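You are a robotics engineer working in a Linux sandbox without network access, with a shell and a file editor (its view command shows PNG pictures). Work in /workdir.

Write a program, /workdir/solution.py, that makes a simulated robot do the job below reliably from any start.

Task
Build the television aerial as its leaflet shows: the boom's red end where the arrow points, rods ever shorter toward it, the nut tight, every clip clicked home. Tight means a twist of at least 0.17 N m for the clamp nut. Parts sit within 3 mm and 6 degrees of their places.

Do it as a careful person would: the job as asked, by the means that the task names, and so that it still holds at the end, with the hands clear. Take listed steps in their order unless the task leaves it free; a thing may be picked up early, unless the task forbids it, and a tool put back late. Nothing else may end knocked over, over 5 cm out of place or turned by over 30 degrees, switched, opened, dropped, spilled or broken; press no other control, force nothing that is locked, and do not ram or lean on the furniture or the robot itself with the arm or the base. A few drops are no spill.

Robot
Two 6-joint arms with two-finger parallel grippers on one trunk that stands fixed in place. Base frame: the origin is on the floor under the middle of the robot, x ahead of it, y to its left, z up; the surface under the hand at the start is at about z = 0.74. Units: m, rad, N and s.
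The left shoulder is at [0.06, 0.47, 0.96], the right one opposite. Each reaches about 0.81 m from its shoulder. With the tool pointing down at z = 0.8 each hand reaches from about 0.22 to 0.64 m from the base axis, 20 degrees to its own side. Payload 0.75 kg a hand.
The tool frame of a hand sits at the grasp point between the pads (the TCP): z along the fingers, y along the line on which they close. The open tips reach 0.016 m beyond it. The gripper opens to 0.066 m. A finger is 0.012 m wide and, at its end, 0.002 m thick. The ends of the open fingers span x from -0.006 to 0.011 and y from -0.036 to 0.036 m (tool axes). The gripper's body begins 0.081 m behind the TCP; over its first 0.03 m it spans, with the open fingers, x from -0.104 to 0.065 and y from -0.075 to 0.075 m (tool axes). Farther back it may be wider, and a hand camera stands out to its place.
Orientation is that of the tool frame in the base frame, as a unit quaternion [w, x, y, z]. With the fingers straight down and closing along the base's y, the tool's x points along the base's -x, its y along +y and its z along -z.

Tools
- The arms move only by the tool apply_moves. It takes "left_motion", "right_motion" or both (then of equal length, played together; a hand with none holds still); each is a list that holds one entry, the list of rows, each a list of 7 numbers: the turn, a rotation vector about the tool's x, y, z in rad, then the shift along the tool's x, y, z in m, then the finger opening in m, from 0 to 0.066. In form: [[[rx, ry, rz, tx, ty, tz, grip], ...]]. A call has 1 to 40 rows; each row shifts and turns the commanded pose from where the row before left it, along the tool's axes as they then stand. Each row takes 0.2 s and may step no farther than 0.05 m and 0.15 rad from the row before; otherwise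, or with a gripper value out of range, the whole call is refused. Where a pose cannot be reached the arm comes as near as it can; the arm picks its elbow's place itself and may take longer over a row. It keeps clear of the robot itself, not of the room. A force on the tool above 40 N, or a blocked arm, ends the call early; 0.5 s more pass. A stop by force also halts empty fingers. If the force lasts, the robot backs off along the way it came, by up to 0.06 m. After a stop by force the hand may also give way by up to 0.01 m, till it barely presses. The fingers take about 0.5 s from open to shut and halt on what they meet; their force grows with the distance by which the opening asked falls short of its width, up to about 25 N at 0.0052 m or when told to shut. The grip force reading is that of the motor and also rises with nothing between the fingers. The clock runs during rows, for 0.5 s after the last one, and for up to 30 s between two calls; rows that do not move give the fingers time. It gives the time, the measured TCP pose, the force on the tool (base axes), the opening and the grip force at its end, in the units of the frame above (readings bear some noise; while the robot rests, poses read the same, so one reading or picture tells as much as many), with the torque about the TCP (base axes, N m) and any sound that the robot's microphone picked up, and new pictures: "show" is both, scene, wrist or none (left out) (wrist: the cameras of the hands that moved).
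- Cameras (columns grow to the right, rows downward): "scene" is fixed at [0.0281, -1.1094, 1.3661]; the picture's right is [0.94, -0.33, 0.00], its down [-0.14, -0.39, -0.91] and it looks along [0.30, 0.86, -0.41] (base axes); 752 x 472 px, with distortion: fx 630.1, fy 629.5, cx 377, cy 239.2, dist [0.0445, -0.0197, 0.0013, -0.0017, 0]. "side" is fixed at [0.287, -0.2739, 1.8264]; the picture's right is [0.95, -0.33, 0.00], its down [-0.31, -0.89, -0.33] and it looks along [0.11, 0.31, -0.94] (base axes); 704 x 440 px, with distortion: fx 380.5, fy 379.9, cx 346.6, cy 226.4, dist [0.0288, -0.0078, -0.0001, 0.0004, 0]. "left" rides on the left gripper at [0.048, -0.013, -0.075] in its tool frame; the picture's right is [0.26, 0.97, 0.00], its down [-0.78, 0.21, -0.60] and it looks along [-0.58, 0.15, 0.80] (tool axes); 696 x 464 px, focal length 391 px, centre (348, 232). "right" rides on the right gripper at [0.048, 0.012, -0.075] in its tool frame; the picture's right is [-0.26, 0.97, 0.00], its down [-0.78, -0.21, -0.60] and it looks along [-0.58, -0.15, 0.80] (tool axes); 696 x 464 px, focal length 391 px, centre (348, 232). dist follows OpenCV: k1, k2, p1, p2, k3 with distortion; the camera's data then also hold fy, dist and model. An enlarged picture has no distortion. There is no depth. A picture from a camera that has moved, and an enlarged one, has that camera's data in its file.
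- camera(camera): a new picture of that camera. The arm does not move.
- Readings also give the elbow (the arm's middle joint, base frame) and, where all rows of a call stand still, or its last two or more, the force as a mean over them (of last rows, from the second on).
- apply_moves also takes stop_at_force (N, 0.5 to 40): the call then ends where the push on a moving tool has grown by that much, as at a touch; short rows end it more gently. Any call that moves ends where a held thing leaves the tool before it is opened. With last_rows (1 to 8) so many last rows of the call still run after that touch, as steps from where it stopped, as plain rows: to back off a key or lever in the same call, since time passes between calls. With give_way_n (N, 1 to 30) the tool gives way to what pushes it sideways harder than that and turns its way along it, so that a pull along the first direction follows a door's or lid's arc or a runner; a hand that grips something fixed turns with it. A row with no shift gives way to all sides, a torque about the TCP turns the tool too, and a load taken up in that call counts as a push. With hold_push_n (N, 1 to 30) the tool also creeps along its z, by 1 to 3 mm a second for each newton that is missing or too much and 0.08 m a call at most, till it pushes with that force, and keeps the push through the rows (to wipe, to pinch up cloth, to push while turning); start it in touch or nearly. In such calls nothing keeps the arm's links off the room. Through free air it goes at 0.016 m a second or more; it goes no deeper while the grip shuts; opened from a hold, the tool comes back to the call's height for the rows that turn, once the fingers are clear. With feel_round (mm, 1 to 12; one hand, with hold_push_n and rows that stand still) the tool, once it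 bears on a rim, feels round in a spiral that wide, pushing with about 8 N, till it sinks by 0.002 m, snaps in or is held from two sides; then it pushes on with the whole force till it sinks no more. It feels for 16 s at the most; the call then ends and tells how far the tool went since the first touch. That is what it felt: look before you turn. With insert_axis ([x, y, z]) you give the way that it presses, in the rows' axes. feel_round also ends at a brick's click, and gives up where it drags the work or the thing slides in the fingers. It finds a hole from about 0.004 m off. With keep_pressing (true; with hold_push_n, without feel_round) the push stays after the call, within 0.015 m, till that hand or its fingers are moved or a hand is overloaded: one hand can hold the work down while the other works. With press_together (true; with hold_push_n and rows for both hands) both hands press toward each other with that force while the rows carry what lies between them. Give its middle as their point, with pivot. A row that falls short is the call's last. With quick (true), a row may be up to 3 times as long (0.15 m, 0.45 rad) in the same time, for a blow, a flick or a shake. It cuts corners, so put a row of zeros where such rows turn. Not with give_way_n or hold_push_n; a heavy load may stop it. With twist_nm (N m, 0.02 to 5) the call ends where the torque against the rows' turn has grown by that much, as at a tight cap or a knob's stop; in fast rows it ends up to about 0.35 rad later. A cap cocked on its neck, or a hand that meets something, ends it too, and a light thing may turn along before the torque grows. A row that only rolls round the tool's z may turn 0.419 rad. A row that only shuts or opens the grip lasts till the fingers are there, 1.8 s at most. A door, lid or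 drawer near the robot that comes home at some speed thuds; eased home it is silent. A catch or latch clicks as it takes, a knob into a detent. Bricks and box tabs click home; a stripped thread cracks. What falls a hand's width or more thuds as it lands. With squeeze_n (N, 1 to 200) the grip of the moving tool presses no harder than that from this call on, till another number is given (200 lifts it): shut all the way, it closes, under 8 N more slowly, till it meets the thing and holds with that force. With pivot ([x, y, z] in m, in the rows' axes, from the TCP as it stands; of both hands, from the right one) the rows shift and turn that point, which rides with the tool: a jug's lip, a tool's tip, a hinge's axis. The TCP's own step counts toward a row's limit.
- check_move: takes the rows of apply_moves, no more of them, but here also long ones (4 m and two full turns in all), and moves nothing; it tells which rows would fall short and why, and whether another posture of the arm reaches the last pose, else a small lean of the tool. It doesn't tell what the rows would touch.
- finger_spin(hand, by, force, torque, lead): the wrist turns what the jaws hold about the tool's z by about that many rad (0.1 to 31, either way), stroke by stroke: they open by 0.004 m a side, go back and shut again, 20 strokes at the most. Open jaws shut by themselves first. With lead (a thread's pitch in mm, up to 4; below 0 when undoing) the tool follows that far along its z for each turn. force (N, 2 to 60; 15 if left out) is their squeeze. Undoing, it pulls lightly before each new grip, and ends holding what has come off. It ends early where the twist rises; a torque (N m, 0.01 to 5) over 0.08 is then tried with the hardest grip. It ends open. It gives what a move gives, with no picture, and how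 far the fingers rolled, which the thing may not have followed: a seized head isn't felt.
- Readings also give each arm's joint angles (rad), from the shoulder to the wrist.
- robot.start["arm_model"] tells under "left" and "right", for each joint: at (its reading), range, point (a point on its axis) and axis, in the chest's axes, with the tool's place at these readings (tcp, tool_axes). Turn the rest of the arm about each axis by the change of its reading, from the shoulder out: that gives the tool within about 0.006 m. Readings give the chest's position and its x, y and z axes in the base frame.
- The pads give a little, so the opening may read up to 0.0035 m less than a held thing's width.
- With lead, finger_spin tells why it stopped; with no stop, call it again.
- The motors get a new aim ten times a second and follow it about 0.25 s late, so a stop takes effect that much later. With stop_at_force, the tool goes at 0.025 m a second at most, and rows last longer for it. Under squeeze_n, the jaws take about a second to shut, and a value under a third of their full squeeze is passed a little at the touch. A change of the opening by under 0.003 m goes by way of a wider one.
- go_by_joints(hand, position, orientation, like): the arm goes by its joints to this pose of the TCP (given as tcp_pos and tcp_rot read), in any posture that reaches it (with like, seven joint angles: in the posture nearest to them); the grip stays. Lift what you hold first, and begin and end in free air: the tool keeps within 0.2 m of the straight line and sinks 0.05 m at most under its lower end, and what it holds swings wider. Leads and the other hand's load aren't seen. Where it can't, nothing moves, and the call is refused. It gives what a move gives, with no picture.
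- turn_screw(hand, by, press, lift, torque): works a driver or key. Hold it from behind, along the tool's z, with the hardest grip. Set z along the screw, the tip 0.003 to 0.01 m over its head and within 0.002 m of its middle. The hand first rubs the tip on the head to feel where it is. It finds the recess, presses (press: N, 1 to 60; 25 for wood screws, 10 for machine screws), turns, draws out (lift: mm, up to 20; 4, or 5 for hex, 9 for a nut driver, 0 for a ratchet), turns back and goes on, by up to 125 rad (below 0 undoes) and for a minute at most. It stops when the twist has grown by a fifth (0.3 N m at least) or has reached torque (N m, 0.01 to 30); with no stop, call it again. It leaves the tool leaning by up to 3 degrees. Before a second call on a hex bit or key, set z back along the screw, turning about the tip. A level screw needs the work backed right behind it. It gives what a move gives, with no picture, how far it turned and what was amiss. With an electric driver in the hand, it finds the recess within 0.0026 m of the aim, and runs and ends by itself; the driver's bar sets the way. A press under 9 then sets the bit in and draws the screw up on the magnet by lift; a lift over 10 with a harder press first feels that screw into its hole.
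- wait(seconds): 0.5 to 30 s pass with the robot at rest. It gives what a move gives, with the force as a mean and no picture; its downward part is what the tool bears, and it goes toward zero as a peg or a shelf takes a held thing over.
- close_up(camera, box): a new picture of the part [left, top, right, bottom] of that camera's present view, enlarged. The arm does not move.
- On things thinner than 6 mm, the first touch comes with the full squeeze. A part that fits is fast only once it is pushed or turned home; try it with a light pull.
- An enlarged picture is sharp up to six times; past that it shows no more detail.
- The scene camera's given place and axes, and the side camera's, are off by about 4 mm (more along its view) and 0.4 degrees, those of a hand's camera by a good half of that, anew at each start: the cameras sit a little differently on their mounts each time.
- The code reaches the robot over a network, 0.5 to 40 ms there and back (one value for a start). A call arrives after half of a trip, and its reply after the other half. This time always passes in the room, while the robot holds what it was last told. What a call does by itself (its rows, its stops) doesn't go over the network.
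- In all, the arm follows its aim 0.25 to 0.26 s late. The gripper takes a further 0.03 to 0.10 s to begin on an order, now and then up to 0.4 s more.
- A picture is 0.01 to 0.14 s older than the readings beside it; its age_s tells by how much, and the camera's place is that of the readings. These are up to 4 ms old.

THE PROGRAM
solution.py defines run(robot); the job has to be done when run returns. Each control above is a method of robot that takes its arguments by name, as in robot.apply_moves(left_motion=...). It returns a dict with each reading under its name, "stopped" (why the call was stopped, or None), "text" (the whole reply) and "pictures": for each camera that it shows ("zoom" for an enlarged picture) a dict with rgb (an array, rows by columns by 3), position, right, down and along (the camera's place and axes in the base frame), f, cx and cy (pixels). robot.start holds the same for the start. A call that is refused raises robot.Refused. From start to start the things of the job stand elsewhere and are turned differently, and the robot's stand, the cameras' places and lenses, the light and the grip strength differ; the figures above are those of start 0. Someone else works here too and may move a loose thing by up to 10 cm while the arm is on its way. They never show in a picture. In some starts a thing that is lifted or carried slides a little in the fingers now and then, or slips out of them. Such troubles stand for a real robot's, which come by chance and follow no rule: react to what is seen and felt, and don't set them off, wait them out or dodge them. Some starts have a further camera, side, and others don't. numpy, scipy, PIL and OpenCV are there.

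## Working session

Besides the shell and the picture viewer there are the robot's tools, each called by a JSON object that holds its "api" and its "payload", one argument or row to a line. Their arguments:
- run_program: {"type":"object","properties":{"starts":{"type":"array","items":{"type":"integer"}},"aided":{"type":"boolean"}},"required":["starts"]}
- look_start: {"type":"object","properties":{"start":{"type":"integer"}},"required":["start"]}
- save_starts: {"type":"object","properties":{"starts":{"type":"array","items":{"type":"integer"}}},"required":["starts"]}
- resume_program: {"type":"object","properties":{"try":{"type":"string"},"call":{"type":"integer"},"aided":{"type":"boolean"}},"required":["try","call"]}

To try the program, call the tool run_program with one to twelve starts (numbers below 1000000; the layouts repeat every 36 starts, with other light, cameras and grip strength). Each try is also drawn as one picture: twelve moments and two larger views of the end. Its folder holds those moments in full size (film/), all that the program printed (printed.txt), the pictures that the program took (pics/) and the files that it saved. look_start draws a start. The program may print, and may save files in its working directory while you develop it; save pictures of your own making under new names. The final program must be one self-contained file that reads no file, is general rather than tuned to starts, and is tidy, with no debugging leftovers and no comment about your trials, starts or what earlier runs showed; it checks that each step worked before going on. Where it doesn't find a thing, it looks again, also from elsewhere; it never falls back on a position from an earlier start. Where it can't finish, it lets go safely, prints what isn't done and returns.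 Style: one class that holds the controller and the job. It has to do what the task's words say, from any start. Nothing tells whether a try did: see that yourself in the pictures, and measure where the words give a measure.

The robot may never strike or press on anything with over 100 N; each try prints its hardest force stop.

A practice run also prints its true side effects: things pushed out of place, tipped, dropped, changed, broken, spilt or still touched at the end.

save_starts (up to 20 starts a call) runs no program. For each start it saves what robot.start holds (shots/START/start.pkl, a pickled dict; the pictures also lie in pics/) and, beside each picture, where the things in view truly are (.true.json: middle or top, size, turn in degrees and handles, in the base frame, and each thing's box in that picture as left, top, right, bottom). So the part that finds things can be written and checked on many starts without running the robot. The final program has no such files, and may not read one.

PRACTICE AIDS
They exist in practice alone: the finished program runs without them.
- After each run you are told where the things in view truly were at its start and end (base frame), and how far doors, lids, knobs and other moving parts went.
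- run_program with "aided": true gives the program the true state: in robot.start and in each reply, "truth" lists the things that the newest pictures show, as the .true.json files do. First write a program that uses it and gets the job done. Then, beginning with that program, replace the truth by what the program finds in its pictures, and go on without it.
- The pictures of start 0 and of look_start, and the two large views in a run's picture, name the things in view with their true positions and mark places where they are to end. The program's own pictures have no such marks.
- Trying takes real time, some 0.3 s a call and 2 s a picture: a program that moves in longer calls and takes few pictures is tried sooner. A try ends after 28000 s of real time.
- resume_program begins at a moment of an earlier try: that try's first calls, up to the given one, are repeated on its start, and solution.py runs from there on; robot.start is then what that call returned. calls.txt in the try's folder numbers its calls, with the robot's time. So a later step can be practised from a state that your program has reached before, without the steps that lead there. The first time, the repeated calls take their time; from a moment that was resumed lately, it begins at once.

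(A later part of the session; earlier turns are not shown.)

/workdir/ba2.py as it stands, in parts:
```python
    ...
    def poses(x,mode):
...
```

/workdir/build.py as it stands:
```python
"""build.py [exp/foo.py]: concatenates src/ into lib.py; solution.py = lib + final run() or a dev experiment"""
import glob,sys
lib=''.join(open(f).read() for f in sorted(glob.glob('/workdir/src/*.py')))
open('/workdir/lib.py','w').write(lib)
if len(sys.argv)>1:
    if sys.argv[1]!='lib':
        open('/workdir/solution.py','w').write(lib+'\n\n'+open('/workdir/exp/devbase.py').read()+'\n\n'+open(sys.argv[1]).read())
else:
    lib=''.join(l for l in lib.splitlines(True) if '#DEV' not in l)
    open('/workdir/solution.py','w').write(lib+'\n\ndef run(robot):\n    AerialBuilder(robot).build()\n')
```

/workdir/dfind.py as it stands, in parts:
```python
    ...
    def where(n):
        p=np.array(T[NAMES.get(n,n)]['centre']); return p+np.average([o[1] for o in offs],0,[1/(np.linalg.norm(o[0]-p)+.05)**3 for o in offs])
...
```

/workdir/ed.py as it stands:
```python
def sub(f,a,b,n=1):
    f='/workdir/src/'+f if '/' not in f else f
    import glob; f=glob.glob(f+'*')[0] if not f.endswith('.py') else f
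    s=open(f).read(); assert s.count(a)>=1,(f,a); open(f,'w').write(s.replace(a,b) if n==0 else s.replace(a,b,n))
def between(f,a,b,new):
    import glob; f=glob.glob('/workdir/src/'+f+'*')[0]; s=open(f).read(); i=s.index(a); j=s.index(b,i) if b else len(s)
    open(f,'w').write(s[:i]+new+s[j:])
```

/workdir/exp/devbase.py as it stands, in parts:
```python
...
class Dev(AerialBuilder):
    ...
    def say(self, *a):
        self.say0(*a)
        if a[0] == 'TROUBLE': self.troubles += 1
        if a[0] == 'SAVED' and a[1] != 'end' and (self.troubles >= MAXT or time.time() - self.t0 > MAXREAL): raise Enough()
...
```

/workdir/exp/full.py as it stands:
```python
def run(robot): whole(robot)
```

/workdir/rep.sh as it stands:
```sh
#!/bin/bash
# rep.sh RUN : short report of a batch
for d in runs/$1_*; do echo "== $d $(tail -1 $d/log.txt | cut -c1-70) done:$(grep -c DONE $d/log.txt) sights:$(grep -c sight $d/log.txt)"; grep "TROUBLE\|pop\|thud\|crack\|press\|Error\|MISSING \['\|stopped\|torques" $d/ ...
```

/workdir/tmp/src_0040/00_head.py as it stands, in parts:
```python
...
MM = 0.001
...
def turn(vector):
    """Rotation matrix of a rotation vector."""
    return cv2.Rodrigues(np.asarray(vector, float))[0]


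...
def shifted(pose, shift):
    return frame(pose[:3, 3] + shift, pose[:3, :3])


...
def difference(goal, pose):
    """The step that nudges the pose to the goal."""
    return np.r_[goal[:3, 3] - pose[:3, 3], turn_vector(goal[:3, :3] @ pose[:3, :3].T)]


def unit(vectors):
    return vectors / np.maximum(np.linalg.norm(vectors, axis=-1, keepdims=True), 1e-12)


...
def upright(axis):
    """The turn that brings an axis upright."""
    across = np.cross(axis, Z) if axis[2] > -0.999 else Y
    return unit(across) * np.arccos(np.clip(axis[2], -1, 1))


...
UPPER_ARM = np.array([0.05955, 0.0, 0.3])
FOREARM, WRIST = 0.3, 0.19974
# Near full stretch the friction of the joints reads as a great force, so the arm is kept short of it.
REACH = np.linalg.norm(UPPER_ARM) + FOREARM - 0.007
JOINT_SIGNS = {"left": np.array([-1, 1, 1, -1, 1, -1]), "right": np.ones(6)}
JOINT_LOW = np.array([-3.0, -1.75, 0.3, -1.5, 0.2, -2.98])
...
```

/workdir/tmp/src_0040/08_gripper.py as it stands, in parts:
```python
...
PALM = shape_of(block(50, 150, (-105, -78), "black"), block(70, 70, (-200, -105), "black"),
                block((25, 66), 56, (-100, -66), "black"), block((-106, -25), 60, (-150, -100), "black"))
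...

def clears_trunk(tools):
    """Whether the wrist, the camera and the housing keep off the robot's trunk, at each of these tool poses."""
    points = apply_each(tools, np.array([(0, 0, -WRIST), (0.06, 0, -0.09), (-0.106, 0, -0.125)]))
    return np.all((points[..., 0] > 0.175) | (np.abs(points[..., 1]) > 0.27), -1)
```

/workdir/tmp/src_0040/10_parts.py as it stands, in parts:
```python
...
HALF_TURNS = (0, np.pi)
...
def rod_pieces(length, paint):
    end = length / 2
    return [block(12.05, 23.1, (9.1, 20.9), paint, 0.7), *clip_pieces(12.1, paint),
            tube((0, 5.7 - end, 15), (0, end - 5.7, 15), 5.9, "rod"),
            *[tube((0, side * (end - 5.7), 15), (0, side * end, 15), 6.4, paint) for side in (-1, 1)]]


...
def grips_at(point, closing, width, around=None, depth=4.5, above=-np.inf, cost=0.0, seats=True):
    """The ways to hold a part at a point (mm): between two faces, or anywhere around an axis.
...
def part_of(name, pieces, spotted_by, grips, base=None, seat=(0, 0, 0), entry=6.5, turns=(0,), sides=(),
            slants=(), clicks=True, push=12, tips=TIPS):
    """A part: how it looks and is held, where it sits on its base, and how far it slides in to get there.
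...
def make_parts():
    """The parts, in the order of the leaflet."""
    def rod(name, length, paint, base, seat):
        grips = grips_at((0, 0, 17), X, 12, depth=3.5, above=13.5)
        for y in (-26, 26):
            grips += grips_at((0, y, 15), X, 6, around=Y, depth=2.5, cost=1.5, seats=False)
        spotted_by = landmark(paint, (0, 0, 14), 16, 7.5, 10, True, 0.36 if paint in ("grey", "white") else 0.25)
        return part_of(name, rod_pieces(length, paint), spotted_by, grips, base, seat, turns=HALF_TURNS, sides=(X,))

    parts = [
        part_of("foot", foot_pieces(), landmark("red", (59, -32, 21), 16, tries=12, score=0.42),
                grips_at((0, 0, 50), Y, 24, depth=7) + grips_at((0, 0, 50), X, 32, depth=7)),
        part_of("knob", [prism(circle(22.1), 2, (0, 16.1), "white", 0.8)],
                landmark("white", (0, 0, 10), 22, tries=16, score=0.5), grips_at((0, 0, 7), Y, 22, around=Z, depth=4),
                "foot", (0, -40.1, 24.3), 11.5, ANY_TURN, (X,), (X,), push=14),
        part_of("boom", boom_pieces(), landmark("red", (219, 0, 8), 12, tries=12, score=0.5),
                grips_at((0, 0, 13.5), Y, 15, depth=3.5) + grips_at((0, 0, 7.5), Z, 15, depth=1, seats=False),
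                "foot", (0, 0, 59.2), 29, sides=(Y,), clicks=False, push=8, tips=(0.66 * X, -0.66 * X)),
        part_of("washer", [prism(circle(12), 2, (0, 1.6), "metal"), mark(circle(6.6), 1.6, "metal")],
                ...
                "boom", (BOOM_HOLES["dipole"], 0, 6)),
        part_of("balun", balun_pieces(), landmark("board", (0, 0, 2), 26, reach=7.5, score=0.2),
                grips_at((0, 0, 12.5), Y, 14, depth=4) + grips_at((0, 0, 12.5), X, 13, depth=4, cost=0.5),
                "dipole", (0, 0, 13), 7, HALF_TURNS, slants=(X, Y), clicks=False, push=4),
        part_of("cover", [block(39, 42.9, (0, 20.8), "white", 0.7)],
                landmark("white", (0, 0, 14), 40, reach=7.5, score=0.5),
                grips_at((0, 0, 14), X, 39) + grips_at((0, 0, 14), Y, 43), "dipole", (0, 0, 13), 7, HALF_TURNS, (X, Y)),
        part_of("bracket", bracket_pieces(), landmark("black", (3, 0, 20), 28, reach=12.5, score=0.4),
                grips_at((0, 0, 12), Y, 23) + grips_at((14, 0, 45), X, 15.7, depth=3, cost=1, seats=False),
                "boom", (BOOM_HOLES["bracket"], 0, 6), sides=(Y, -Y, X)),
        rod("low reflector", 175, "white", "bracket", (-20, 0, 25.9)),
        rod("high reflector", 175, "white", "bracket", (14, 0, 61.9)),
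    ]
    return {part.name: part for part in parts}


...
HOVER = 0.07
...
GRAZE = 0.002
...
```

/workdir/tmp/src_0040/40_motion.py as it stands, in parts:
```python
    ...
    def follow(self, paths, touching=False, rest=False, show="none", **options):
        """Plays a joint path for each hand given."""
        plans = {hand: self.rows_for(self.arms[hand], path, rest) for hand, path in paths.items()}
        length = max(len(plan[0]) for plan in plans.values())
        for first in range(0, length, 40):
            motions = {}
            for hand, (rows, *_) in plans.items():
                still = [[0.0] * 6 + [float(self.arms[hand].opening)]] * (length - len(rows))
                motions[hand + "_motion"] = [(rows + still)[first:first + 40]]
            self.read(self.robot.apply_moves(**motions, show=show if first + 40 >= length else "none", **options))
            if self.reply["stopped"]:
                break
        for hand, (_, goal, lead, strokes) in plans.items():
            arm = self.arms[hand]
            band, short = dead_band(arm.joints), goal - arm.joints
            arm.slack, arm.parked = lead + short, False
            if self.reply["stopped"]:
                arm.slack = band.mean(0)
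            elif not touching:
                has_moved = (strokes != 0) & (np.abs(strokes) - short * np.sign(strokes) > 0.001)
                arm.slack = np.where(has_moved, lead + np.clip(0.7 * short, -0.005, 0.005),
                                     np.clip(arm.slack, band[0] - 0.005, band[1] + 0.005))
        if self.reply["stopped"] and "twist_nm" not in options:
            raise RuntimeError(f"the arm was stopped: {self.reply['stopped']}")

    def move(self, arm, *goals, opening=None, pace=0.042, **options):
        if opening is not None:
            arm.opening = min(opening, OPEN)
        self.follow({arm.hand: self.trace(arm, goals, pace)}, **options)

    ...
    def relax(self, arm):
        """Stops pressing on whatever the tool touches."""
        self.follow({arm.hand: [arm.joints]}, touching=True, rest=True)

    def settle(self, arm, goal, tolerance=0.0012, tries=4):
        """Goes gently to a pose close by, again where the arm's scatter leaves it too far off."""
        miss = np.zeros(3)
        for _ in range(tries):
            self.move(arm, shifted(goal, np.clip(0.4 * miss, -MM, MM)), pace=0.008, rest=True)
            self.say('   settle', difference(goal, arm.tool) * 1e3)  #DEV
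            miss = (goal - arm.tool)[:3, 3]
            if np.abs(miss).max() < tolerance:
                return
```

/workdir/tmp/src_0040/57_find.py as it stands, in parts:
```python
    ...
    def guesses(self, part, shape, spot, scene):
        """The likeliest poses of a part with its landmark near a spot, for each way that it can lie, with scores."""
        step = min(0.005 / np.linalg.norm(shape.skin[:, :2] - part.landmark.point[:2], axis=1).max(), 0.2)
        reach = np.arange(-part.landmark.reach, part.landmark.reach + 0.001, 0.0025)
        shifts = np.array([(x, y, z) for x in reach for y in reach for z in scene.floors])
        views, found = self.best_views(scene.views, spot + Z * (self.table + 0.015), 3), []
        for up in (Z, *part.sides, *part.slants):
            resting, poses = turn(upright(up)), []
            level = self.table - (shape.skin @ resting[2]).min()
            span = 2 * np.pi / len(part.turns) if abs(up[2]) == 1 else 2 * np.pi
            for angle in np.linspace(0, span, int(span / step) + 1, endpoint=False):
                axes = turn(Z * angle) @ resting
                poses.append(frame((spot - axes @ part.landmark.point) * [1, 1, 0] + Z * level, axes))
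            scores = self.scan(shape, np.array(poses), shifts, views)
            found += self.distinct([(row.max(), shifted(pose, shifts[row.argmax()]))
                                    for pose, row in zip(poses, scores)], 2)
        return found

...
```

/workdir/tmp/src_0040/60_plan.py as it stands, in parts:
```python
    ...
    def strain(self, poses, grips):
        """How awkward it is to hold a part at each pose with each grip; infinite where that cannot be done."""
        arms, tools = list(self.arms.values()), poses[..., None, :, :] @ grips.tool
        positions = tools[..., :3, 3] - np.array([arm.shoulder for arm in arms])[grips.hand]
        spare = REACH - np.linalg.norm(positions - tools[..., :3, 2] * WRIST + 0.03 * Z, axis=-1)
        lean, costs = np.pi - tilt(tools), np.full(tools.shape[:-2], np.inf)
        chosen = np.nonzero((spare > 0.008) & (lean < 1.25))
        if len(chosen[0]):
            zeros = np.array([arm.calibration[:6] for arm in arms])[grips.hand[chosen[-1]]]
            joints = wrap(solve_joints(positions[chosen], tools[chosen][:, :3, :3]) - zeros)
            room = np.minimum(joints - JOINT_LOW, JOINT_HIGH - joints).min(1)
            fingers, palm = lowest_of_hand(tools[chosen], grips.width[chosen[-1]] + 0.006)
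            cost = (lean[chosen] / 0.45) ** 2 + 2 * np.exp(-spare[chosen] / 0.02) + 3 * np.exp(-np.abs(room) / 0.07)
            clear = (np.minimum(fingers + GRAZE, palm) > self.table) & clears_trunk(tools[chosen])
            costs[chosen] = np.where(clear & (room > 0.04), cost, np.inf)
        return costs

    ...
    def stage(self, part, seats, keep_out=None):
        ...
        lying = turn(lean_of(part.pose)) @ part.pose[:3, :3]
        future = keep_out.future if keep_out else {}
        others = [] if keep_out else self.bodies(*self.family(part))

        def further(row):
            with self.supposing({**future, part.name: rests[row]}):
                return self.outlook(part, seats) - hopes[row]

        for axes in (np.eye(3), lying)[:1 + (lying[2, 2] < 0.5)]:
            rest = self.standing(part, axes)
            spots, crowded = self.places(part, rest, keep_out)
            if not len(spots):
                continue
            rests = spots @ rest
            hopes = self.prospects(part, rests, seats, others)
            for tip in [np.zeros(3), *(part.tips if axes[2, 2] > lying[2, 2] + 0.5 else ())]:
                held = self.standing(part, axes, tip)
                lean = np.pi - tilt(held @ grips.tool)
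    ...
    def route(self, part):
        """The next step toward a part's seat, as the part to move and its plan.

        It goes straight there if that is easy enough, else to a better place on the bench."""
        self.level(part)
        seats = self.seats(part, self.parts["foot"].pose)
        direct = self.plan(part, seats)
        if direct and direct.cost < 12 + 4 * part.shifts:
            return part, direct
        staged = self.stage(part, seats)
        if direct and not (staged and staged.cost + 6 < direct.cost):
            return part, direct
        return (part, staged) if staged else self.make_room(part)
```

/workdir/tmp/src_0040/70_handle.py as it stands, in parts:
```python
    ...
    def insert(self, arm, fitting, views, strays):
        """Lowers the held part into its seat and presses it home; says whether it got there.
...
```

```bash
cd /workdir && export OMP_NUM_THREADS=1 && cat > tmp/e60.py <<'E'
import sys; sys.path.insert(0,'/workdir')
from ed import *
between('08','def clears_trunk',None,'''def palm_beyond(tools, point, way):
    """How far the palm stays beyond a point in a direction, as the hand comes in to each of these tool poses."""
    local = (way[..., None, :] @ tools[..., :3, :3])[..., 0, :]
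    nearest = (local @ np.vstack(PALM.corners).T).min(-1) - HOVER * np.maximum(local[..., 2], 0)
    return ((tools[..., :3, 3] - point) * way).sum(-1) + nearest


def clears_robot(tools, shoulders):
    """Whether the palm keeps off the trunk and off its own shoulder, on its way to each of these tool poses."""
    gaps = [palm_beyond(tools, TRUNK_EDGE, turn(-Y * angle) @ X) for angle in np.linspace(0, np.pi / 2, 5)]
    outward = unit((tools[..., :3, 3] - shoulders) * [1, 1, 0])
    return (np.max(gaps, 0) > 0.015) & (palm_beyond(tools, shoulders, outward) > 0.13)
''')
sub('00','FOREARM, WRIST = 0.3, 0.19974\n','FOREARM, WRIST = 0.3, 0.19974\n# The top front edge of the trunk that bears the arms.\nTRUNK_EDGE = np.array([0.19, 0.0, 0.83])\n')
sub('60','''        positions = tools[..., :3, 3] - np.array([arm.shoulder for arm in arms])[grips.hand]
''','''        shoulders = np.array([arm.shoulder for arm in arms])[grips.hand]
        positions = tools[..., :3, 3] - shoulders
''')
sub('60','''            clear = (np.minimum(fingers + GRAZE, palm) > self.table) & clears_trunk(tools[chosen])
            costs[chosen] = np.where(clear & (room > 0.04), cost, np.inf)
''','''            clear = clears_robot(tools[chosen], shoulders[chosen[-1]]) & (room > 0.04)
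            costs[chosen] = np.where(clear & (np.minimum(fingers + GRAZE, palm) > self.table), cost, np.inf)
''')
sub('60','direct.cost < 12 + 4 * part.shifts','direct.cost < 7 + 4 * part.shifts')
# settle
between('40','    def settle(',None,'''    def is_borne(self, arm):
        """Whether something bears the hand up, with the arm at rest."""
        return self.reply[arm.hand + "_ft_force"][2] > 4.5

    def settle(self, arm, goal):
        """Goes gently to a pose close by, again where the arm's scatter leaves it too far off, but not past a touch."""
        miss = np.zeros(3)
        for tolerance in np.linspace(0.0012, 0.0027, 6):
            self.move(arm, shifted(goal, np.clip(0.4 * miss, -MM, MM)), pace=0.008, rest=True)
            self.say('   settle', difference(goal, arm.tool) * 1e3, self.reply[arm.hand + '_ft_force'][2])  #DEV
            miss = (goal - arm.tool)[:3, 3]
            if self.is_borne(arm):
                self.relax(arm)
                return
            if np.abs(miss).max() < tolerance:
                return
''')
sub('40','            elif not touching:\n','            elif not (touching or rest and self.is_borne(arm)):\n')
# grips
sub('10','around=Y, depth=2.5, cost=1.5, seats=False)','around=Y, depth=2.5, cost=4, seats=False)')
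sub('10','return part_of(name, rod_pieces(length, paint), spotted_by, grips, base, seat, turns=HALF_TURNS, sides=(X,))',
 'return part_of(name, rod_pieces(length, paint), spotted_by, grips, base, seat, turns=HALF_TURNS, sides=(X, -Z))')
sub('10','''    parts = [
        part_of("foot"''','''    # The bracket hides the aerial from a camera that faces away from it.
    astride = grips_at((0, 0, 12), Y, 23)
    for grip in astride:
        grip.cost += 3 * (grip.tool[0, 0] > 0)
    parts = [
        part_of("foot"''')
sub('10','grips_at((0, 0, 12), Y, 23) + grips_at((14, 0, 45)','astride + grips_at((14, 0, 45)')
sub('57','''        for up in (Z, *part.sides, *part.slants):
''','''        for up in (up for up in (Z, *part.sides, *part.slants) if up[2] >= 0 or part.lost):
''')
sub('60','''        for axes in (np.eye(3), lying)[:1 + (lying[2, 2] < 0.5)]:
''','''        halfway = [turn(upright(side * sign)) for side in part.sides[:1] for sign in (1, -1)]
        for axes in [*(halfway if lying[2, 2] < -0.5 else [np.eye(3)]), *[lying] * bool(lying[2, 2] < 0.5)]:
''')
E
python3 tmp/e60.py && python3 build.py lib && (python3 tplan.py 1 2 3 4 5 6 7 8 9 10 > tmp/tp_a.txt 2>&1 & python3 tplan.py 11 12 13 14 15 16 17 18 19 > tmp/tp_b.txt 2>&1; wait; cat tmp/tp_a.txt tmp/tp_b.txt | cut -c1-620)
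```

```text
1 18s st 59 site 390 -50 85 foot 458 50 -158 | cover:r1(0,0)->362,-332,-91 balun:r2(16,8)->287,-331,179 foot:l2(15,15)->390,-50,85 | 9s | red:l2(0,0)->267,-5,-1 brown:l4(15,15)->319,69,-31 blue:l50(0,0)->469,116,-161 blue:l14(31,54)->448,342,89 bracket:l13(38,38)->542,-35,29
2 13s st 15 site 430 -100 90 foot 508 45 -89 | dipole:r1(0,0)->510,-311,-180 brown:l2(0,0)->283,13,0 purple:l1(0,0)->481,364,-60 nut:r0(0,0)->385,-261,120 foot:l26(15,15)->460,127,90 foot:l4(30,30)->430,-80,90 | 9s | red:l1(7,8)->333,-11,0 blue:l12(30,30)->507,239,90
3 12s st -83 site 400 -70 90 foot 494 -81 -86 | boom:r2(1,0)->296,-169,88 grey:l1(8,8)->412,227,-2 balun:r1(0,0)->362,-397,-2 foot:r2(8,8)->420,-90,90 | 9s | red:l1(0,0)->302,-19,-2 brown:l1(0,0)->302,-19,-2 blue:l14(50,50)->540,297,118
4 9s st -89 site 445 -110 85 foot 534 -67 177 | yellow:l2(8,8)->303,-13,-9 balun:r1(2,0)->397,-382,51 nut:r1(15,15)->384,-304,-159 foot:r3(23,22)->445,-120,85 | 6s | red:l2(7,8)->352,-20,171 brown:l1(7,8)->352,-20,-9 orange:l6(30,30)->348,-45,-9 bracket:r11(30,30)
5 16s st 12 site 425 -90 85 foot 518 11 -85 | purple:l1(0,0)->585,377,5 cover:r0(0,0)->418,-364,155 knob:r2(0,0)->435,-262,95 foot:r28(30,30)->460,-54,45 foot:r1(8,8)->440,-100,85 | 11s | nut:r9(53,38) red:l1(0,0)->314,4,-175 brown:l1(0,0)->314,4,5 orange:l7(21,21)->314,4,5
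6 16s st -85 site 425 -90 85 foot 546 -102 -22 | cover:r0(0,0)->412,-383,28 nut:r1(0,0)->467,-260,118 foot:r2(15,15)->425,-90,85 | 6s | red:l16(50,34)->276,21,-2 brown:l1(2,15)->324,-30,-2 green:l11(30,30) purple:l52(10,10)->354,119,-95 purple:l13(30,54)->334,270,28
7 10s st 108 site 405 -30 85 foot 557 73 44 | balun:r2(15,15)->352,-292,-92 knob:r3(0,0)->404,-218,178 foot:l2(23,22)->405,-30,85 | 6s | red:l1(0,0)->311,35,178 brown:l7(22,20)->311,35,-2 grey:l16(54,54)->445,381,-122
8 12s st -150 site 410 -80 90 foot 571 -199 50 | dipole:r0(0,0)->512,-477,-150 red:l2(15,15)->309,-78,0 orange:r2(8,8)->386,-353,150 purple:l3(22,22)->458,123,120 foot:r1(7,8)->410,-80,90 | 9s | brown:l1(0,0)->308,47,150 grey:l12(42,42)->357,222,-90
9 8s st 6 site 415 -80 85 foot 550 21 165 | high:r1(0,0)->521,-327,176 dipole:r1(8,8)->326,-262,146 foot:l4(30,30)->415,-70,85 | 4s | red:l1(0,0)->319,-11,-4 brown:l21(31,31)->275,68,-4 blue:l6(20,20)->447,356,-94 bracket:r13(30,30)->418,-369,-4
10 12s st -87 site 430 -100 90 foot 555 -70 4 | boom:r2(2,0)->331,-136,-91 balun:r1(0,0)->352,-486,-31 foot:r4(23,22)->430,-130,90 | 6s | red:l2(8,8)->332,-11,-1 brown:l2(8,8)->333,14,-1 orange:l10(31,31)->283,14,-1 yellow:l1(0,0)->333,14,179 blue:l30(37,57)->510,237,119
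11 12s st 6 site 425 -90 90 foot 605 -98 -87 | boom:r31(23,55)->321,-16,93 bracket:r1(0,0)->369,-389,3 cover:r1(0,0)->444,-384,3 balun:r2(2,0)->284,-218,93 nut:r1(0,0)->363,-289,-177 foot:r6(30,30)->425,-130,85 | 9s | red:l3(22,22)->323,-15,3 brown:l1(7,8)->322,9,3 orange:l13(41,41)->319,59,33
12 11s st 21 site 420 -80 85 foot 586 -95 -40 | boom:l3(1,0)->324,25,88 bracket:r1(0,0)->436,-329,-62 balun:r2(7,8)->337,-276,-92 foot:r3(23,22)->420,-90,85 | 5s | nut:r13(30,60) red:l1(0,0)->323,0,178 brown:l1(0,0)->323,0,-2 green:l9(25,25)->511,343,178
13 9s st -39 site 430 -100 90 foot 550 7 137 | low:r3(0,0)->411,-389,-150 nut:r1(0,0)->460,-364,0 foot:r4(30,30)->430,-100,90 | 5s | red:l1(0,0)->333,36,0 brown:l2(15,15)->333,-14,0 orange:l1(0,0)->333,36,0 blue:l19(30,30)->531,312,30 bracket:r6(30,30)->510,-363,0
14 24s st 109 site 425 -30 85 foot 568 129 3 | boom:l31(15,54)->326,83,90 high:r1(0,0)->278,-117,-180 cover:r5(30,30)->553,-191,90 knob:r5(8,7)->403,-191,-60 nut:r2(0,0)->354,-291,120 foot:l3(22,22)->425,-30,85 | 20s | red:l1(0,0)->328,33,-180 brown:l1(0,0)->328,33,-180 bracket:r8(41,46)->504,-266,0
15 11s st 5 site 435 -100 90 foot 553 -15 -69 | boom:r2(1,0)->335,-50,91 bracket:r1(0,0)->287,-176,91 balun:r2(0,0)->286,-101,-179 nut:r1(8,7)->389,-299,151 foot:r21(30,30)->440,-147,90 | 7s | red:l2(0,0)->334,0,1 brown:l1(0,0)->334,0,-179 orange:l13(25,25)->334,0,1 yellow:l1(0,0)->334,25,1 blue:l16(38,38)
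16 11s st -43 site 430 -90 85 foot 490 -57 14 | dipole:r1(0,0)->468,-350,-2 cover:r1(0,0)->393,-346,178 foot:r2(15,15)->435,-110,90 | 7s | red:l1(0,0)->332,6,178 brown:l1(0,0)->332,6,178 orange:l9(30,30)->284,33,-2 high:r11(30,30)->415,-422,88
17 6s st 4 site 425 -90 85 foot 551 46 91 | nut:r1(0,0)->298,-155,-94 foot:l7(37,38)->435,-90,90 | 3s | red:l1(0,0)->332,-7,-4 brown:l2(15,15)->330,-32,-4
18 10s st -95 site 415 -80 85 foot 479 -252 8 | orange:l3(8,8)->276,53,-5 grey:r8(18,18)->307,125,175 foot:r0(0,0)->415,-80,85 | 8s | red:l4(22,22)->317,-51,-5 brown:l1(7,8)->319,-27,175
19 8s st 4 site 420 -90 90 foot 573 74 30 | high:r2(7,8)->277,-204,-176 bracket:r2(15,15)->357,-274,-26 balun:r2(0,0)->440,-394,-56 foot:l7(37,38)->425,-70,85 | 6s | red:l1(6,8)->315,-1,-176 brown:l1(0,0)->313,23,4
```

```bash
cd /workdir && python3 build.py exp/full.py && cp -r src tmp/src_0110
```

```text
(no output)
```

{"api": "run_program", "payload": {
  "starts": [5,6,8,15,16,18,19,40]
}}

```text
start 5: the program ran to its end; ended at 1129 s after 569 calls; force stops 0; side effects: none; picture: runs/045_start5/film.png
truly, at the start (base frame, m): aerial foot middle [0.519, 0.008, 0.784], turned -85.0 degrees; aerial boom middle [0.317, -0.001, 0.763], turned -86.0 degrees; washer middle [0.335, -0.328, 0.757], turned -90.0 degrees; balun board middle [0.503, -0.38, 0.756], turned -137.0 degrees; clamp nut middle [0.373, -0.436, 0.75], turned -3.0 degrees; gain knob middle [0.401, -0.054, 0.748], turned -62.0 degrees; brown director middle [0.52, 0.348, 0.758], turned 0.0 degrees; red director middle [0.4, 0.348, 0.758], turned 0.0 degrees; orange director middle [0.702, 0.391, 0.75], turned 156.0 degrees; yellow director middle [0.356, 0.317, 0.758], turned -174.0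 degrees; green director middle [0.48, 0.348, 0.758], turned 0.0 degrees; blue director middle [0.612, 0.226, 0.75], turned 101.0 degrees; purple director middle [0.458, 0.208, 0.75], turned 106.0 degrees; grey director middle [0.44, 0.348, 0.758], turned 0.0 degrees; folded dipole middle [0.598, -0.156, 0.75], turned 77.0 degrees; dipole cover middle [0.413, -0.181, 0.75], turned 116.0 degrees
truly, at the end (base frame, m): aerial foot middle [0.418, -0.081, 0.784], turned 89.0 degrees; aerial boom middle [0.418, -0.078, 0.807], turned 89.0 degrees; balun board middle [0.415, -0.219, 0.827], turned 89.0 degrees; clamp nut middle [0.418, -0.081, 0.824], turned 40.0 degrees; gain knob middle [0.458, -0.082, 0.773], turned -17.0 degrees; brown director middle [0.416, -0.172, 0.817], turned -91.0 degrees; red director middle [0.417, -0.127, 0.817], turned 89.0 degrees; orange director middle [0.419, -0.039, 0.817], turned 89.0 degrees; yellow director middle [0.419, -0.006, 0.817], turned 89.0 degrees; green director middle [0.42, 0.027, 0.817], turned 89.0 degrees; blue director middle [0.421, 0.06, 0.817], turned 89.0 degrees; purple director middle [0.421, 0.093, 0.817], turned 89.0 degrees; grey director middle [0.422, 0.126, 0.817], turned 89.0 degrees; folded dipole middle [0.415, -0.218, 0.816], turned 89.0 degrees; dipole cover middle [0.415, -0.218, 0.83], turned 89.0 degrees; reflector bracket middle [0.414, -0.275, 0.842], turned 89.0 degrees
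The aerial is built.
troubles 0

start 6: the program ran to its end; ended at 880 s after 393 calls; force stops 2, the hardest at 50 N; side effects: none; picture: runs/045_start6/film.png
truly, at the start (base frame, m): aerial foot middle [0.543, -0.106, 0.784], turned -22.0 degrees; aerial boom middle [0.313, -0.094, 0.763], turned -85.0 degrees; balun board middle [0.387, -0.535, 0.752], turned -22.0 degrees; clamp nut middle [0.396, -0.305, 0.748], turned -106.0 degrees; gain knob middle [0.466, -0.344, 0.756], turned -40.0 degrees; brown director middle [0.394, 0.153, 0.756], turned 8.0 degrees; red director middle [0.357, 0.355, 0.746], turned -81.0 degrees; orange director middle [0.576, 0.23, 0.758], turned -21.0 degrees; yellow director middle [0.524, 0.087, 0.75], turned 119.0 degrees; green director middle [0.685, 0.193, 0.75], turned -94.0 degrees; blue director middle [0.494, 0.306, 0.758], turned 24.0 degrees; purple director middle [0.647, 0.29, 0.746], turned 171.0 degrees; grey director middle [0.444, 0.251, 0.758], turned 1.0 degrees; folded dipole middle [0.454, -0.543, 0.75], turned 9.0 degrees; dipole cover middle [0.461, -0.283, 0.75], turned 171.0 degrees; reflector bracket middle [0.54, -0.235, 0.775], turned 149.0 degrees
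truly, at the end (base frame, m): aerial foot middle [0.414, -0.09, 0.784], turned 87.0 degrees; aerial boom middle [0.413, -0.088, 0.807], turned 87.0 degrees; balun board middle [0.386, -0.535, 0.752], turned -23.0 degrees; clamp nut middle [0.414, -0.09, 0.824], turned -16.0 degrees; gain knob middle [0.453, -0.092, 0.773], turned 118.0 degrees; brown director middle [0.394, 0.151, 0.756], turned 8.0 degrees; red director middle [0.356, 0.346, 0.746], turned -89.0 degrees; orange director middle [0.576, 0.23, 0.758], turned -21.0 degrees; yellow director middle [0.524, 0.087, 0.75], turned 119.0 degrees; green director middle [0.685, 0.193, 0.75], turned -94.0 degrees; blue director middle [0.494, 0.305, 0.758], turned 24.0 degrees; purple director middle [0.647, 0.29, 0.746], turned 171.0 degrees; grey director middle [0.444, 0.25, 0.758], turned 1.0 degrees; folded dipole middle [0.454, -0.543, 0.75], turned 9.0 degrees; dipole cover middle [0.41, -0.385, 0.758], turned -152.0 degrees; reflector bracket middle [0.54, -0.235, 0.775], turned 149.0 degrees
Trouble: the fingers did not close on the red director
Trouble: the fingers did not close on the red director
Trouble: the fingers did not close on the red director
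Trouble: the fingers did not close on the red director
Trouble: the fingers did not close on the red director
Trouble: the fingers did not close on the red director
Trouble: the fingers did not close on the red director
Trouble: the fingers did not close on the red director
Trouble: the arm was stopped: stopped in row 6 (left hand): the force on the tool passed its limit at 43 N (the readings are from after the stop); the commanded pose is now the measured one
Trouble: the arm was stopped: stopped in row 6 (left hand): the force on the tool passed its limit at 50 N (the readings are from after the stop); the commanded pose is now the measured one
Not done: fitting the red director, fitting the brown director, fitting the orange director, fitting the yellow director, fitting the green director, fitting the blue director, fitting the purple director, fitting the grey director, fitting the dipole, fitting the balun, fitting the cover, fitting the bracket, fitting the low reflector, fitting the high reflector
troubles 10

start 8: the program ran to its end; ended at 1311 s after 713 calls; force stops 0; side effects: none; picture: runs/045_start8/film.png
truly, at the start (base frame, m): aerial foot middle [0.573, -0.188, 0.784], turned 52.0 degrees; aerial boom middle [0.271, -0.075, 0.747], turned -91.0 degrees; washer middle [0.335, -0.478, 0.757], turned -90.0 degrees; balun board middle [0.671, -0.333, 0.748], turned 173.0 degrees; clamp nut middle [0.304, -0.377, 0.752], turned -3.0 degrees; gain knob middle [0.34, -0.576, 0.752], turned -12.0 degrees; brown director middle [0.519, 0.263, 0.758], turned 121.0 degrees; red director middle [0.388, 0.147, 0.758], turned -59.0 degrees; orange director middle [0.413, 0.009, 0.75], turned 26.0 degrees; yellow director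 middle [0.354, 0.285, 0.757], turned -166.0 degrees; green director middle [0.562, 0.039, 0.75], turned -166.0 degrees; blue director middle [0.701, 0.21, 0.75], turned 76.0 degrees; purple director middle [0.507, 0.037, 0.75], turned 11.0 degrees; grey director middle [0.637, 0.039, 0.75], turned -178.0 degrees; folded dipole middle [0.409, -0.33, 0.75], turned 173.0 degrees; dipole cover middle [0.488, -0.582, 0.756], turned 35.0 degrees
truly, at the end (base frame, m): aerial foot middle [0.408, -0.063, 0.784], turned 91.0 degrees; aerial boom middle [0.408, -0.061, 0.807], turned 91.0 degrees; balun board middle [0.41, -0.201, 0.827], turned 90.0 degrees; clamp nut middle [0.408, -0.063, 0.824], turned -87.0 degrees; gain knob middle [0.448, -0.063, 0.773], turned 105.0 degrees; brown director middle [0.409, -0.156, 0.817], turned 91.0 degrees; red director middle [0.409, -0.111, 0.817], turned 91.0 degrees; orange director middle [0.408, -0.022, 0.817], turned -89.0 degrees; yellow director middle [0.408, 0.011, 0.817], turned 91.0 degrees; green director middle [0.407, 0.044, 0.817], turned -89.0 degrees; blue director middle [0.407, 0.077, 0.817], turned 91.0 degrees; purple director middle [0.407, 0.11, 0.817], turned 91.0 degrees; grey director middle [0.406, 0.143, 0.817], turned -89.0 degrees; folded dipole middle [0.41, -0.202, 0.816], turned -90.0 degrees; dipole cover middle [0.41, -0.202, 0.83], turned 90.0 degrees; reflector bracket middle [0.41, -0.259, 0.842], turned 91.0 degrees
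Trouble: no arm can get at the boom
Trouble: the foot is not where it was
Trouble: the foot is not where it was
The aerial is built.
troubles 3

start 15: the program ran to its end; ended at 1094 s after 610 calls; force stops 0; side effects: none; picture: runs/045_start15/film.png
truly, at the start (base frame, m): aerial foot middle [0.546, -0.011, 0.784], turned -69.0 degrees; aerial boom middle [0.368, -0.024, 0.751], turned 88.0 degrees; washer middle [0.341, -0.335, 0.757], turned -89.0 degrees; balun board middle [0.379, -0.313, 0.756], turned -14.0 degrees; clamp nut middle [0.413, 0.004, 0.748], turned 24.0 degrees; gain knob middle [0.578, -0.191, 0.748], turned -169.0 degrees; brown director middle [0.362, 0.446, 0.75], turned -90.0 degrees; red director middle [0.4, 0.348, 0.758], turned 0.0 degrees; orange director middle [0.692, 0.242, 0.75], turned -86.0 degrees; yellow director middle [0.32, 0.348, 0.758], turned 0.0 degrees; green director middle [0.371, 0.351, 0.758], turned 179.0 degrees; blue director middle [0.695, 0.326, 0.75], turned 125.0 degrees; purple director middle [0.509, 0.368, 0.758], turned -1.0 degrees; grey director middle [0.463, 0.205, 0.75], turned -93.0 degrees; folded dipole middle [0.518, -0.345, 0.758], turned 3.0 degrees; dipole cover middle [0.397, -0.42, 0.758], turned 39.0 degrees
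truly, at the end (base frame, m): aerial foot middle [0.44, -0.128, 0.784], turned 85.0 degrees; aerial boom middle [0.44, -0.126, 0.807], turned 85.0 degrees; balun board middle [0.428, -0.266, 0.827], turned -95.0 degrees; clamp nut middle [0.44, -0.128, 0.824], turned -109.0 degrees; gain knob middle [0.48, -0.132, 0.773], turned 174.0 degrees; brown director middle [0.432, -0.221, 0.817], turned 85.0 degrees; red director middle [0.436, -0.176, 0.817], turned -95.0 degrees; orange director middle [0.444, -0.087, 0.817], turned 85.0 degrees; yellow director middle [0.447, -0.054, 0.817], turned -95.0 degrees; green director middle [0.45, -0.021, 0.817], turned 85.0 degrees; blue director middle [0.453, 0.011, 0.817], turned 85.0 degrees; purple director middle [0.456, 0.044, 0.817], turned 84.0 degrees; grey director middle [0.459, 0.077, 0.817], turned -95.0 degrees; folded dipole middle [0.428, -0.266, 0.816], turned 85.0 degrees; dipole cover middle [0.428, -0.266, 0.83], turned -96.0 degrees; reflector bracket middle [0.423, -0.323, 0.842], turned 85.0 degrees
The aerial is built.
troubles 0

start 16: the program ran to its end; ended at 1138 s after 623 calls; force stops 0; side effects: none; picture: runs/045_start16/film.png
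truly, at the start (base frame, m): aerial foot middle [0.487, -0.053, 0.784], turned 14.0 degrees; aerial boom middle [0.329, -0.045, 0.763], turned -92.0 degrees; washer middle [0.335, -0.378, 0.757], turned -90.0 degrees; balun board middle [0.558, -0.367, 0.756], turned 73.0 degrees; clamp nut middle [0.397, -0.437, 0.756], turned -177.0 degrees; gain knob middle [0.393, -0.263, 0.748], turned -52.0 degrees; brown director middle [0.52, 0.298, 0.758], turned 0.0 degrees; red director middle [0.422, 0.352, 0.758], turned -164.0 degrees; orange director middle [0.691, 0.28, 0.75], turned -33.0 degrees; yellow director middle [0.4, 0.119, 0.75], turned -1.0 degrees; green director middle [0.362, 0.395, 0.756], turned -14.0 degrees; blue director middle [0.555, 0.229, 0.758], turned -175.0 degrees; purple director middle [0.313, 0.395, 0.755], turned -178.0 degrees; grey director middle [0.566, 0.137, 0.75], turned -84.0 degrees; folded dipole middle [0.489, -0.232, 0.75], turned 18.0 degrees; dipole cover middle [0.406, -0.205, 0.75], turned -180.0 degrees
truly, at the end (base frame, m): aerial foot middle [0.431, -0.109, 0.784], turned 91.0 degrees; aerial boom middle [0.431, -0.106, 0.807], turned 91.0 degrees; balun board middle [0.435, -0.248, 0.827], turned 91.0 degrees; clamp nut middle [0.431, -0.109, 0.824], turned 40.0 degrees; gain knob middle [0.471, -0.109, 0.773], turned 78.0 degrees; brown director middle [0.433, -0.201, 0.817], turned -89.0 degrees; red director middle [0.432, -0.156, 0.817], turned -88.0 degrees; orange director middle [0.43, -0.067, 0.817], turned 92.0 degrees; yellow director middle [0.429, -0.034, 0.817], turned 92.0 degrees; green director middle [0.428, -0.001, 0.817], turned -89.0 degrees; blue director middle [0.428, 0.032, 0.817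], turned -89.0 degrees; purple director middle [0.427, 0.065, 0.817], turned 91.0 degrees; grey director middle [0.426, 0.098, 0.817], turned -88.0 degrees; folded dipole middle [0.435, -0.247, 0.816], turned 91.0 degrees; dipole cover middle [0.435, -0.247, 0.83], turned 91.0 degrees; reflector bracket middle [0.436, -0.304, 0.842], turned 92.0 degrees
Trouble: the cover is not where it was
The aerial is built.
troubles 1

start 18: the program ran to its end; ended at 1005 s after 565 calls; force stops 0; side effects: none; picture: runs/045_start18/film.png
truly, at the start (base frame, m): aerial foot middle [0.482, -0.253, 0.784], turned 8.0 degrees; aerial boom middle [0.315, -0.104, 0.763], turned -95.0 degrees; washer middle [0.333, -0.437, 0.757], turned -90.0 degrees; balun board middle [0.289, -0.475, 0.755], turned 34.0 degrees; clamp nut middle [0.306, -0.398, 0.756], turned 46.0 degrees; gain knob middle [0.36, -0.523, 0.756], turned -38.0 degrees; brown director middle [0.353, 0.234, 0.758], turned 4.0 degrees; red director middle [0.69, 0.259, 0.75], turned -92.0 degrees; orange director middle [0.452, 0.05, 0.75], turned -80.0 degrees; yellow director middle [0.32, 0.32, 0.758], turned 1.0 degrees; green director middle [0.577, 0.341, 0.75], turned -108.0 degrees; blue director middle [0.642, 0.171, 0.75], turned -126.0 degrees; purple director middle [0.405, 0.301, 0.758], turned -175.0 degrees; grey director middle [0.467, -0.074, 0.75], turned -67.0 degrees; folded dipole middle [0.498, -0.439, 0.758], turned 0.0 degrees; dipole cover middle [0.434, -0.456, 0.758], turned -165.0 degrees
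truly, at the end (base frame, m): aerial foot middle [0.418, -0.077, 0.784], turned 87.0 degrees; aerial boom middle [0.418, -0.075, 0.807], turned 87.0 degrees; balun board middle [0.41, -0.215, 0.827], turned -93.0 degrees; clamp nut middle [0.418, -0.077, 0.824], turned -67.0 degrees; gain knob middle [0.458, -0.08, 0.773], turned -175.0 degrees; brown director middle [0.412, -0.169, 0.817], turned -93.0 degrees; red director middle [0.415, -0.125, 0.817], turned -93.0 degrees; orange director middle [0.42, -0.036, 0.817], turned 86.0 degrees; yellow director middle [0.422, -0.003, 0.817], turned -93.0 degrees; green director middle [0.424, 0.03, 0.817], turned 87.0 degrees; blue director middle [0.426, 0.063, 0.817], turned -94.0 degrees; purple director middle [0.428, 0.096, 0.817], turned 87.0 degrees; grey director middle [0.43, 0.129, 0.817], turned -94.0 degrees; folded dipole middle [0.41, -0.215, 0.816], turned 87.0 degrees; dipole cover middle [0.41, -0.215, 0.83], turned 86.0 degrees; reflector bracket middle [0.406, -0.272, 0.842], turned 87.0 degrees
The aerial is built.
troubles 0

start 19: the program ran to its end; ended at 1017 s after 546 calls; force stops 0; side effects: none; picture: runs/045_start19/film.png
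truly, at the start (base frame, m): aerial foot middle [0.571, 0.076, 0.784], turned 30.0 degrees; aerial boom middle [0.314, -0.004, 0.763], turned -86.0 degrees; washer middle [0.343, -0.336, 0.757], turned -91.0 degrees; balun board middle [0.403, -0.117, 0.748], turned 50.0 degrees; clamp nut middle [0.413, -0.356, 0.756], turned 126.0 degrees; gain knob middle [0.611, -0.232, 0.748], turned 90.0 degrees; brown director middle [0.52, 0.348, 0.758], turned 0.0 degrees; red director middle [0.388, 0.446, 0.756], turned 13.0 degrees; orange director middle [0.699, 0.412, 0.75], turned 67.0 degrees; yellow director middle [0.31, 0.37, 0.758], turned -163.0 degrees; green director middle [0.48, 0.348, 0.758], turned 0.0 degrees; blue director middle [0.56, 0.348, 0.758], turned 0.0 degrees; purple director middle [0.4, 0.208, 0.75], turned -46.0 degrees; grey director middle [0.44, 0.348, 0.758], turned 0.0 degrees; folded dipole middle [0.508, -0.337, 0.758], turned -1.0 degrees; dipole cover middle [0.38, -0.409, 0.758], turned -90.0 degrees
truly, at the end (base frame, m): aerial foot middle [0.41, -0.077, 0.784], turned 90.0 degrees; aerial boom middle [0.41, -0.074, 0.807], turned 89.0 degrees; washer middle [0.41, -0.077, 0.816], turned 178.0 degrees; balun board middle [0.409, -0.215, 0.827], turned -91.0 degrees; clamp nut middle [0.41, -0.077, 0.824], turned -117.0 degrees; gain knob middle [0.45, -0.077, 0.773], turned 32.0 degrees; brown director middle [0.409, -0.169, 0.817], turned 89.0 degrees; red director middle [0.41, -0.124, 0.817], turned 89.0 degrees; orange director middle [0.411, -0.035, 0.817], turned 89.0 degrees; yellow director middle [0.411, -0.002, 0.817], turned 89.0 degrees; green director middle [0.412, 0.031, 0.817], turned 89.0 degrees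; blue director middle [0.412, 0.064, 0.817], turned 89.0 degrees; purple director middle [0.412, 0.097, 0.817], turned 89.0 degrees; grey director middle [0.413, 0.13, 0.817], turned -91.0 degrees; folded dipole middle [0.409, -0.215, 0.816], turned 89.0 degrees; dipole cover middle [0.409, -0.215, 0.83], turned -91.0 degrees
Trouble: the foot is not where it was
The aerial is built.
troubles 1

start 40: the program ran to its end; ended at 1516 s after 702 calls; force stops 0; side effects: none; picture: runs/045_start40/film.png
truly, at the start (base frame, m): aerial foot middle [0.538, -0.069, 0.784], turned 177.0 degrees; aerial boom middle [0.345, -0.098, 0.763], turned -99.0 degrees; washer middle [0.335, -0.428, 0.757], turned -90.0 degrees; balun board middle [0.43, -0.36, 0.756], turned 65.0 degrees; clamp nut middle [0.58, -0.163, 0.748], turned 6.0 degrees; gain knob middle [0.63, -0.311, 0.748], turned -94.0 degrees; brown director middle [0.518, 0.24, 0.758], turned 176.0 degrees; red director middle [0.4, 0.248, 0.758], turned 0.0 degrees; orange director middle [0.704, 0.209, 0.75], turned -121.0 degrees; yellow director middle [0.466, 0.084, 0.75], turned -164.0 degrees; green director middle [0.698, 0.33, 0.75], turned 95.0 degrees; blue director middle [0.576, 0.238, 0.758], turned 9.0 degrees; purple director middle [0.307, 0.242, 0.758], turned -175.0 degrees; grey director middle [0.368, 0.202, 0.758], turned 172.0 degrees; folded dipole middle [0.5, -0.428, 0.758], turned 0.0 degrees; dipole cover middle [0.412, -0.527, 0.756], turned -71.0 degrees
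truly, at the end (base frame, m): aerial foot middle [0.446, -0.12, 0.784], turned 85.0 degrees; aerial boom middle [0.446, -0.118, 0.807], turned 85.0 degrees; balun board middle [0.405, -0.261, 0.82], turned -96.0 degrees; clamp nut middle [0.446, -0.12, 0.824], turned 26.0 degrees; gain knob middle [0.486, -0.124, 0.773], turned -88.0 degrees; brown director middle [0.437, -0.212, 0.817], turned -95.0 degrees; red director middle [0.442, -0.167, 0.817], turned 85.0 degrees; orange director middle [0.45, -0.079, 0.817], turned 85.0 degrees; yellow director middle [0.453, -0.046, 0.817], turned 85.0 degrees; green director middle [0.456, -0.013, 0.817], turned 85.0 degrees; blue director middle [0.459, 0.02, 0.817], turned 85.0 degrees; purple director middle [0.463, 0.053, 0.817], turned 84.0 degrees; grey director middle [0.466, 0.086, 0.817], turned 84.0 degrees; folded dipole middle [0.417, -0.263, 0.817], turned 84.0 degrees; dipole cover middle [0.404, -0.262, 0.822], turned -96.0 degrees; reflector bracket middle [0.427, -0.315, 0.842], turned 85.0 degrees
Trouble: the cover is not where it was
Trouble: the foot is not where it was
Trouble: no arm can get at the cover
Trouble: the fingers did not close on the cover
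Trouble: the cover is not where it was
Trouble: the fingers did not close on the cover
Trouble: no arm can get at the cover
Trouble: the cover is not where it was
Trouble: the cover is not where it was
Trouble: no arm can get at the cover
Trouble: no arm can get at the cover
Trouble: the cover is not where it was
Not done: fitting the cover
troubles 12
```

```bash
cd /workdir && export OMP_NUM_THREADS=1 && ./rep.sh 045 6 | cut -c1-140; awk '/shift red/{p=1} p' runs/045_start6/log.txt | cut -c1-150 | head -40
```

```text
== runs/045_start15 [1093.7 c611] SAVED end real 1295 cpu 78 MB 505 done:18 sights:88
[545.4 c263] torques [14.7  9.1  9.9 -2.9  4.   5.1 11.1  9.1 28.  27.  20.1 28.  29.1]
== runs/045_start16 [1137.7 c624] SAVED end real 1394 cpu 87 MB 522 done:18 sights:98
[98.6 c31] TROUBLE the cover is not where it was
[523.6 c246] torques [25.  22.  21.1 28.  26.2 25.9]
[868.5 c454] press purple director 7 8
== runs/045_start18 [1004.9 c566] SAVED end real 1210 cpu 75 MB 518 done:18 sights:95
[505.8 c232] torques [ 8.9 -6.8  4.   3.   7.9 15.9 18.  19.9 22.9 23.  25.9 20.9 22.3 26.1 24.9 28.  29.8]
== runs/045_start19 [1017.1 c547] SAVED end real 1305 cpu 76 MB 499 done:18 sights:85
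[146.8 c54] TROUBLE the foot is not where it was
[513.6 c230] torques [14.9 29.1 26.9 25.  27.1]
== runs/045_start40 [1515.9 c703] SAVED end real 1727 cpu 187 MB 533 done:18 sights:76
[530.9 c232] torques [15.7 17.8 18.5 24.5 25.3 36.8 31.4 27.3]
[1038.1 c535]    ROBOT ['heard: pop']
[1053.9 c551] press high reflector 13 14
[1075.4 c564] press high reflector 13 14
[1096.8 c577] press low reflector 13 14
[1113.5 c589] press cover 13 14
== runs/045_start5 [1129.3 c570] SAVED end real 1298 cpu 78 MB 508 done:18 sights:75
[580.0 c244] torques [24.9 17.9 25.  32.8 26.  30.8 27.3]
== runs/045_start6 [879.7 c394] SAVED end real 1061 cpu 145 MB 528 done:4 sights:48
[525.2 c277] torques [ 7.1 19.   8.   5.   5.  12.  13.1 16.1 25.1 31.9 25.1 26.1]
[552.1 c290] TROUBLE the fingers did not close on the red director
[591.3 c303] TROUBLE the fingers did not close on the red director
[631.8 c316] TROUBLE the fingers did not close on the red director
[670.5 c329] TROUBLE the fingers did not close on the red director
[710.4 c342] TROUBLE the fingers did not close on the red director
== runs/045_start8 [1310.6 c714] SAVED end real 1545 cpu 132 MB 530 done:18 sights:114
[271.5 c117] TROUBLE no arm can get at the boom
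[608.2 c269] torques [10.1 23.8 20.7 21.8 24.7 25.8 29.8 19.8 20.8 21.8 16.9 19.9 25.  20.  19.9 33.8 34.8]
[721.3 c352] press brown director 2 3
[784.9 c408] press orange director 3 4
[1127.6 c618] TROUBLE the foot is not where it was
[1202.7 c653] TROUBLE the foot is not where it was
[530.3 c281] shift red director left 15.8 [277.7  21.7 740.8] -1.94
[542.5 c283]  f162 track red director v [114] 0.66 of 123 [ 1.2 -0.1  0.  -1.8 -1.5 -2. ]
[543.8 c284]  f163 track red director v [114, 115] 0.63 of 173 [ 0.4 -0.1 -0.2 -4.1 -4.1  2.6]
[545.6 c285]    settle [-0.4 -5.5 -3.7 -0.4  4.3 -2.6] 16
[548.1 c287] gripped red director 0 6 23.7
[552.1 c290] TROUBLE the fingers did not close on the red director
[552.1 c290] SAVED  real 740 cpu 56 MB 528
[564.9 c295]  f164 find red director v [119, 120] 0.63 of 155 [0.]
[564.9 c295] shift red director left 15.8 [277.7  21.7 740.8] -1.94
[581.8 c296]  f165 track red director v [121] 0.54 of 174 [ 0.6 -2.  -0.6  0.1 -2.6 -1.1]
[583.3 c297]  f166 track red director v [121, 122] 0.51 of 184 [-0.5  0.2  0.1 -0.3 -0.9  1.7]
[585.3 c298]    settle [-1.7 -7.2 -4.  -2.4  9.  -5.9] 13.3
[587.8 c300] gripped red director 0 6 24.6
[591.3 c303] TROUBLE the fingers did not close on the red director
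[591.3 c303] SAVED  real 785 cpu 67 MB 528
[607.8 c308]  f167 find red director v [126, 127] 0.65 of 157 [0.]
[607.8 c308] shift red director left 17.3 [277.7  21.7 740.8] -1.94
[621.9 c309]  f168 track red director v [128] 0.68 of 121 [ 1.3 -0.2  0.2 -0.5 -2.8 -6.9]
[623.5 c310]  f169 track red director v [128, 129] 0.66 of 190 [ 0.  -0.3 -0.3 -3.  -3.7  6.2]
[625.5 c311]    settle [ 0.4 -6.4 -3.9 -0.4  1.5 -0. ] 12
[627.9 c313] gripped red director 0 6 26
[631.8 c316] TROUBLE the fingers did not close on the red director
[631.8 c316] SAVED  real 824 cpu 79 MB 528
[644.8 c321]  f170 find red director v [130, 134] 0.64 of 156 [0.]
[644.8 c321] shift red director left 17.3 [277.7  21.7 740.8] -1.94
[660.9 c322]  f171 track red director v [135] 0.57 of 174 [ 0.6 -2.3 -0.6  0.2 -2.9 -1.6]
[662.5 c323]  f172 track red director v [135, 136] 0.53 of 186 [-0.5  0.2  0.1 -0.2 -2.4 -0.6]
[664.4 c324]    settle [-1.7 -5.  -4.2 -5.2  8.2 -4.4] 11.9
[666.9 c326] gripped red director 0 6 23.6
[670.5 c329] TROUBLE the fingers did not close on the red director
[670.5 c329] SAVED  real 861 cpu 89 MB 528
[686.8 c334]  f173 find red director v [137, 141] 0.67 of 154 [0.]
[686.8 c334] shift red director left 18.7 [277.7  21.7 740.8] -1.94
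[700.7 c335]  f174 track red director v [142] 0.76 of 121 [ 1.4 -0.5 -0.3 -0.9 -2.9 -5.9]
[702.3 c336]  f175 track red director v [142, 143] 0.74 of 184 [ 0.2  0.  -0.1 -0.8 -3.2  2.3]
[704.3 c337]    settle [-0.8 -6.7 -3.8 -2.   4.6  0.9] 12.7
[706.7 c339] gripped red director 0 6 24.9
[710.4 c342] TROUBLE the fingers did not close on the red director
[710.4 c342] SAVED  real 898 cpu 100 MB 528
[723.5 c347]  f176 find red director v [147, 148] 0.66 of 153 [0.]
```

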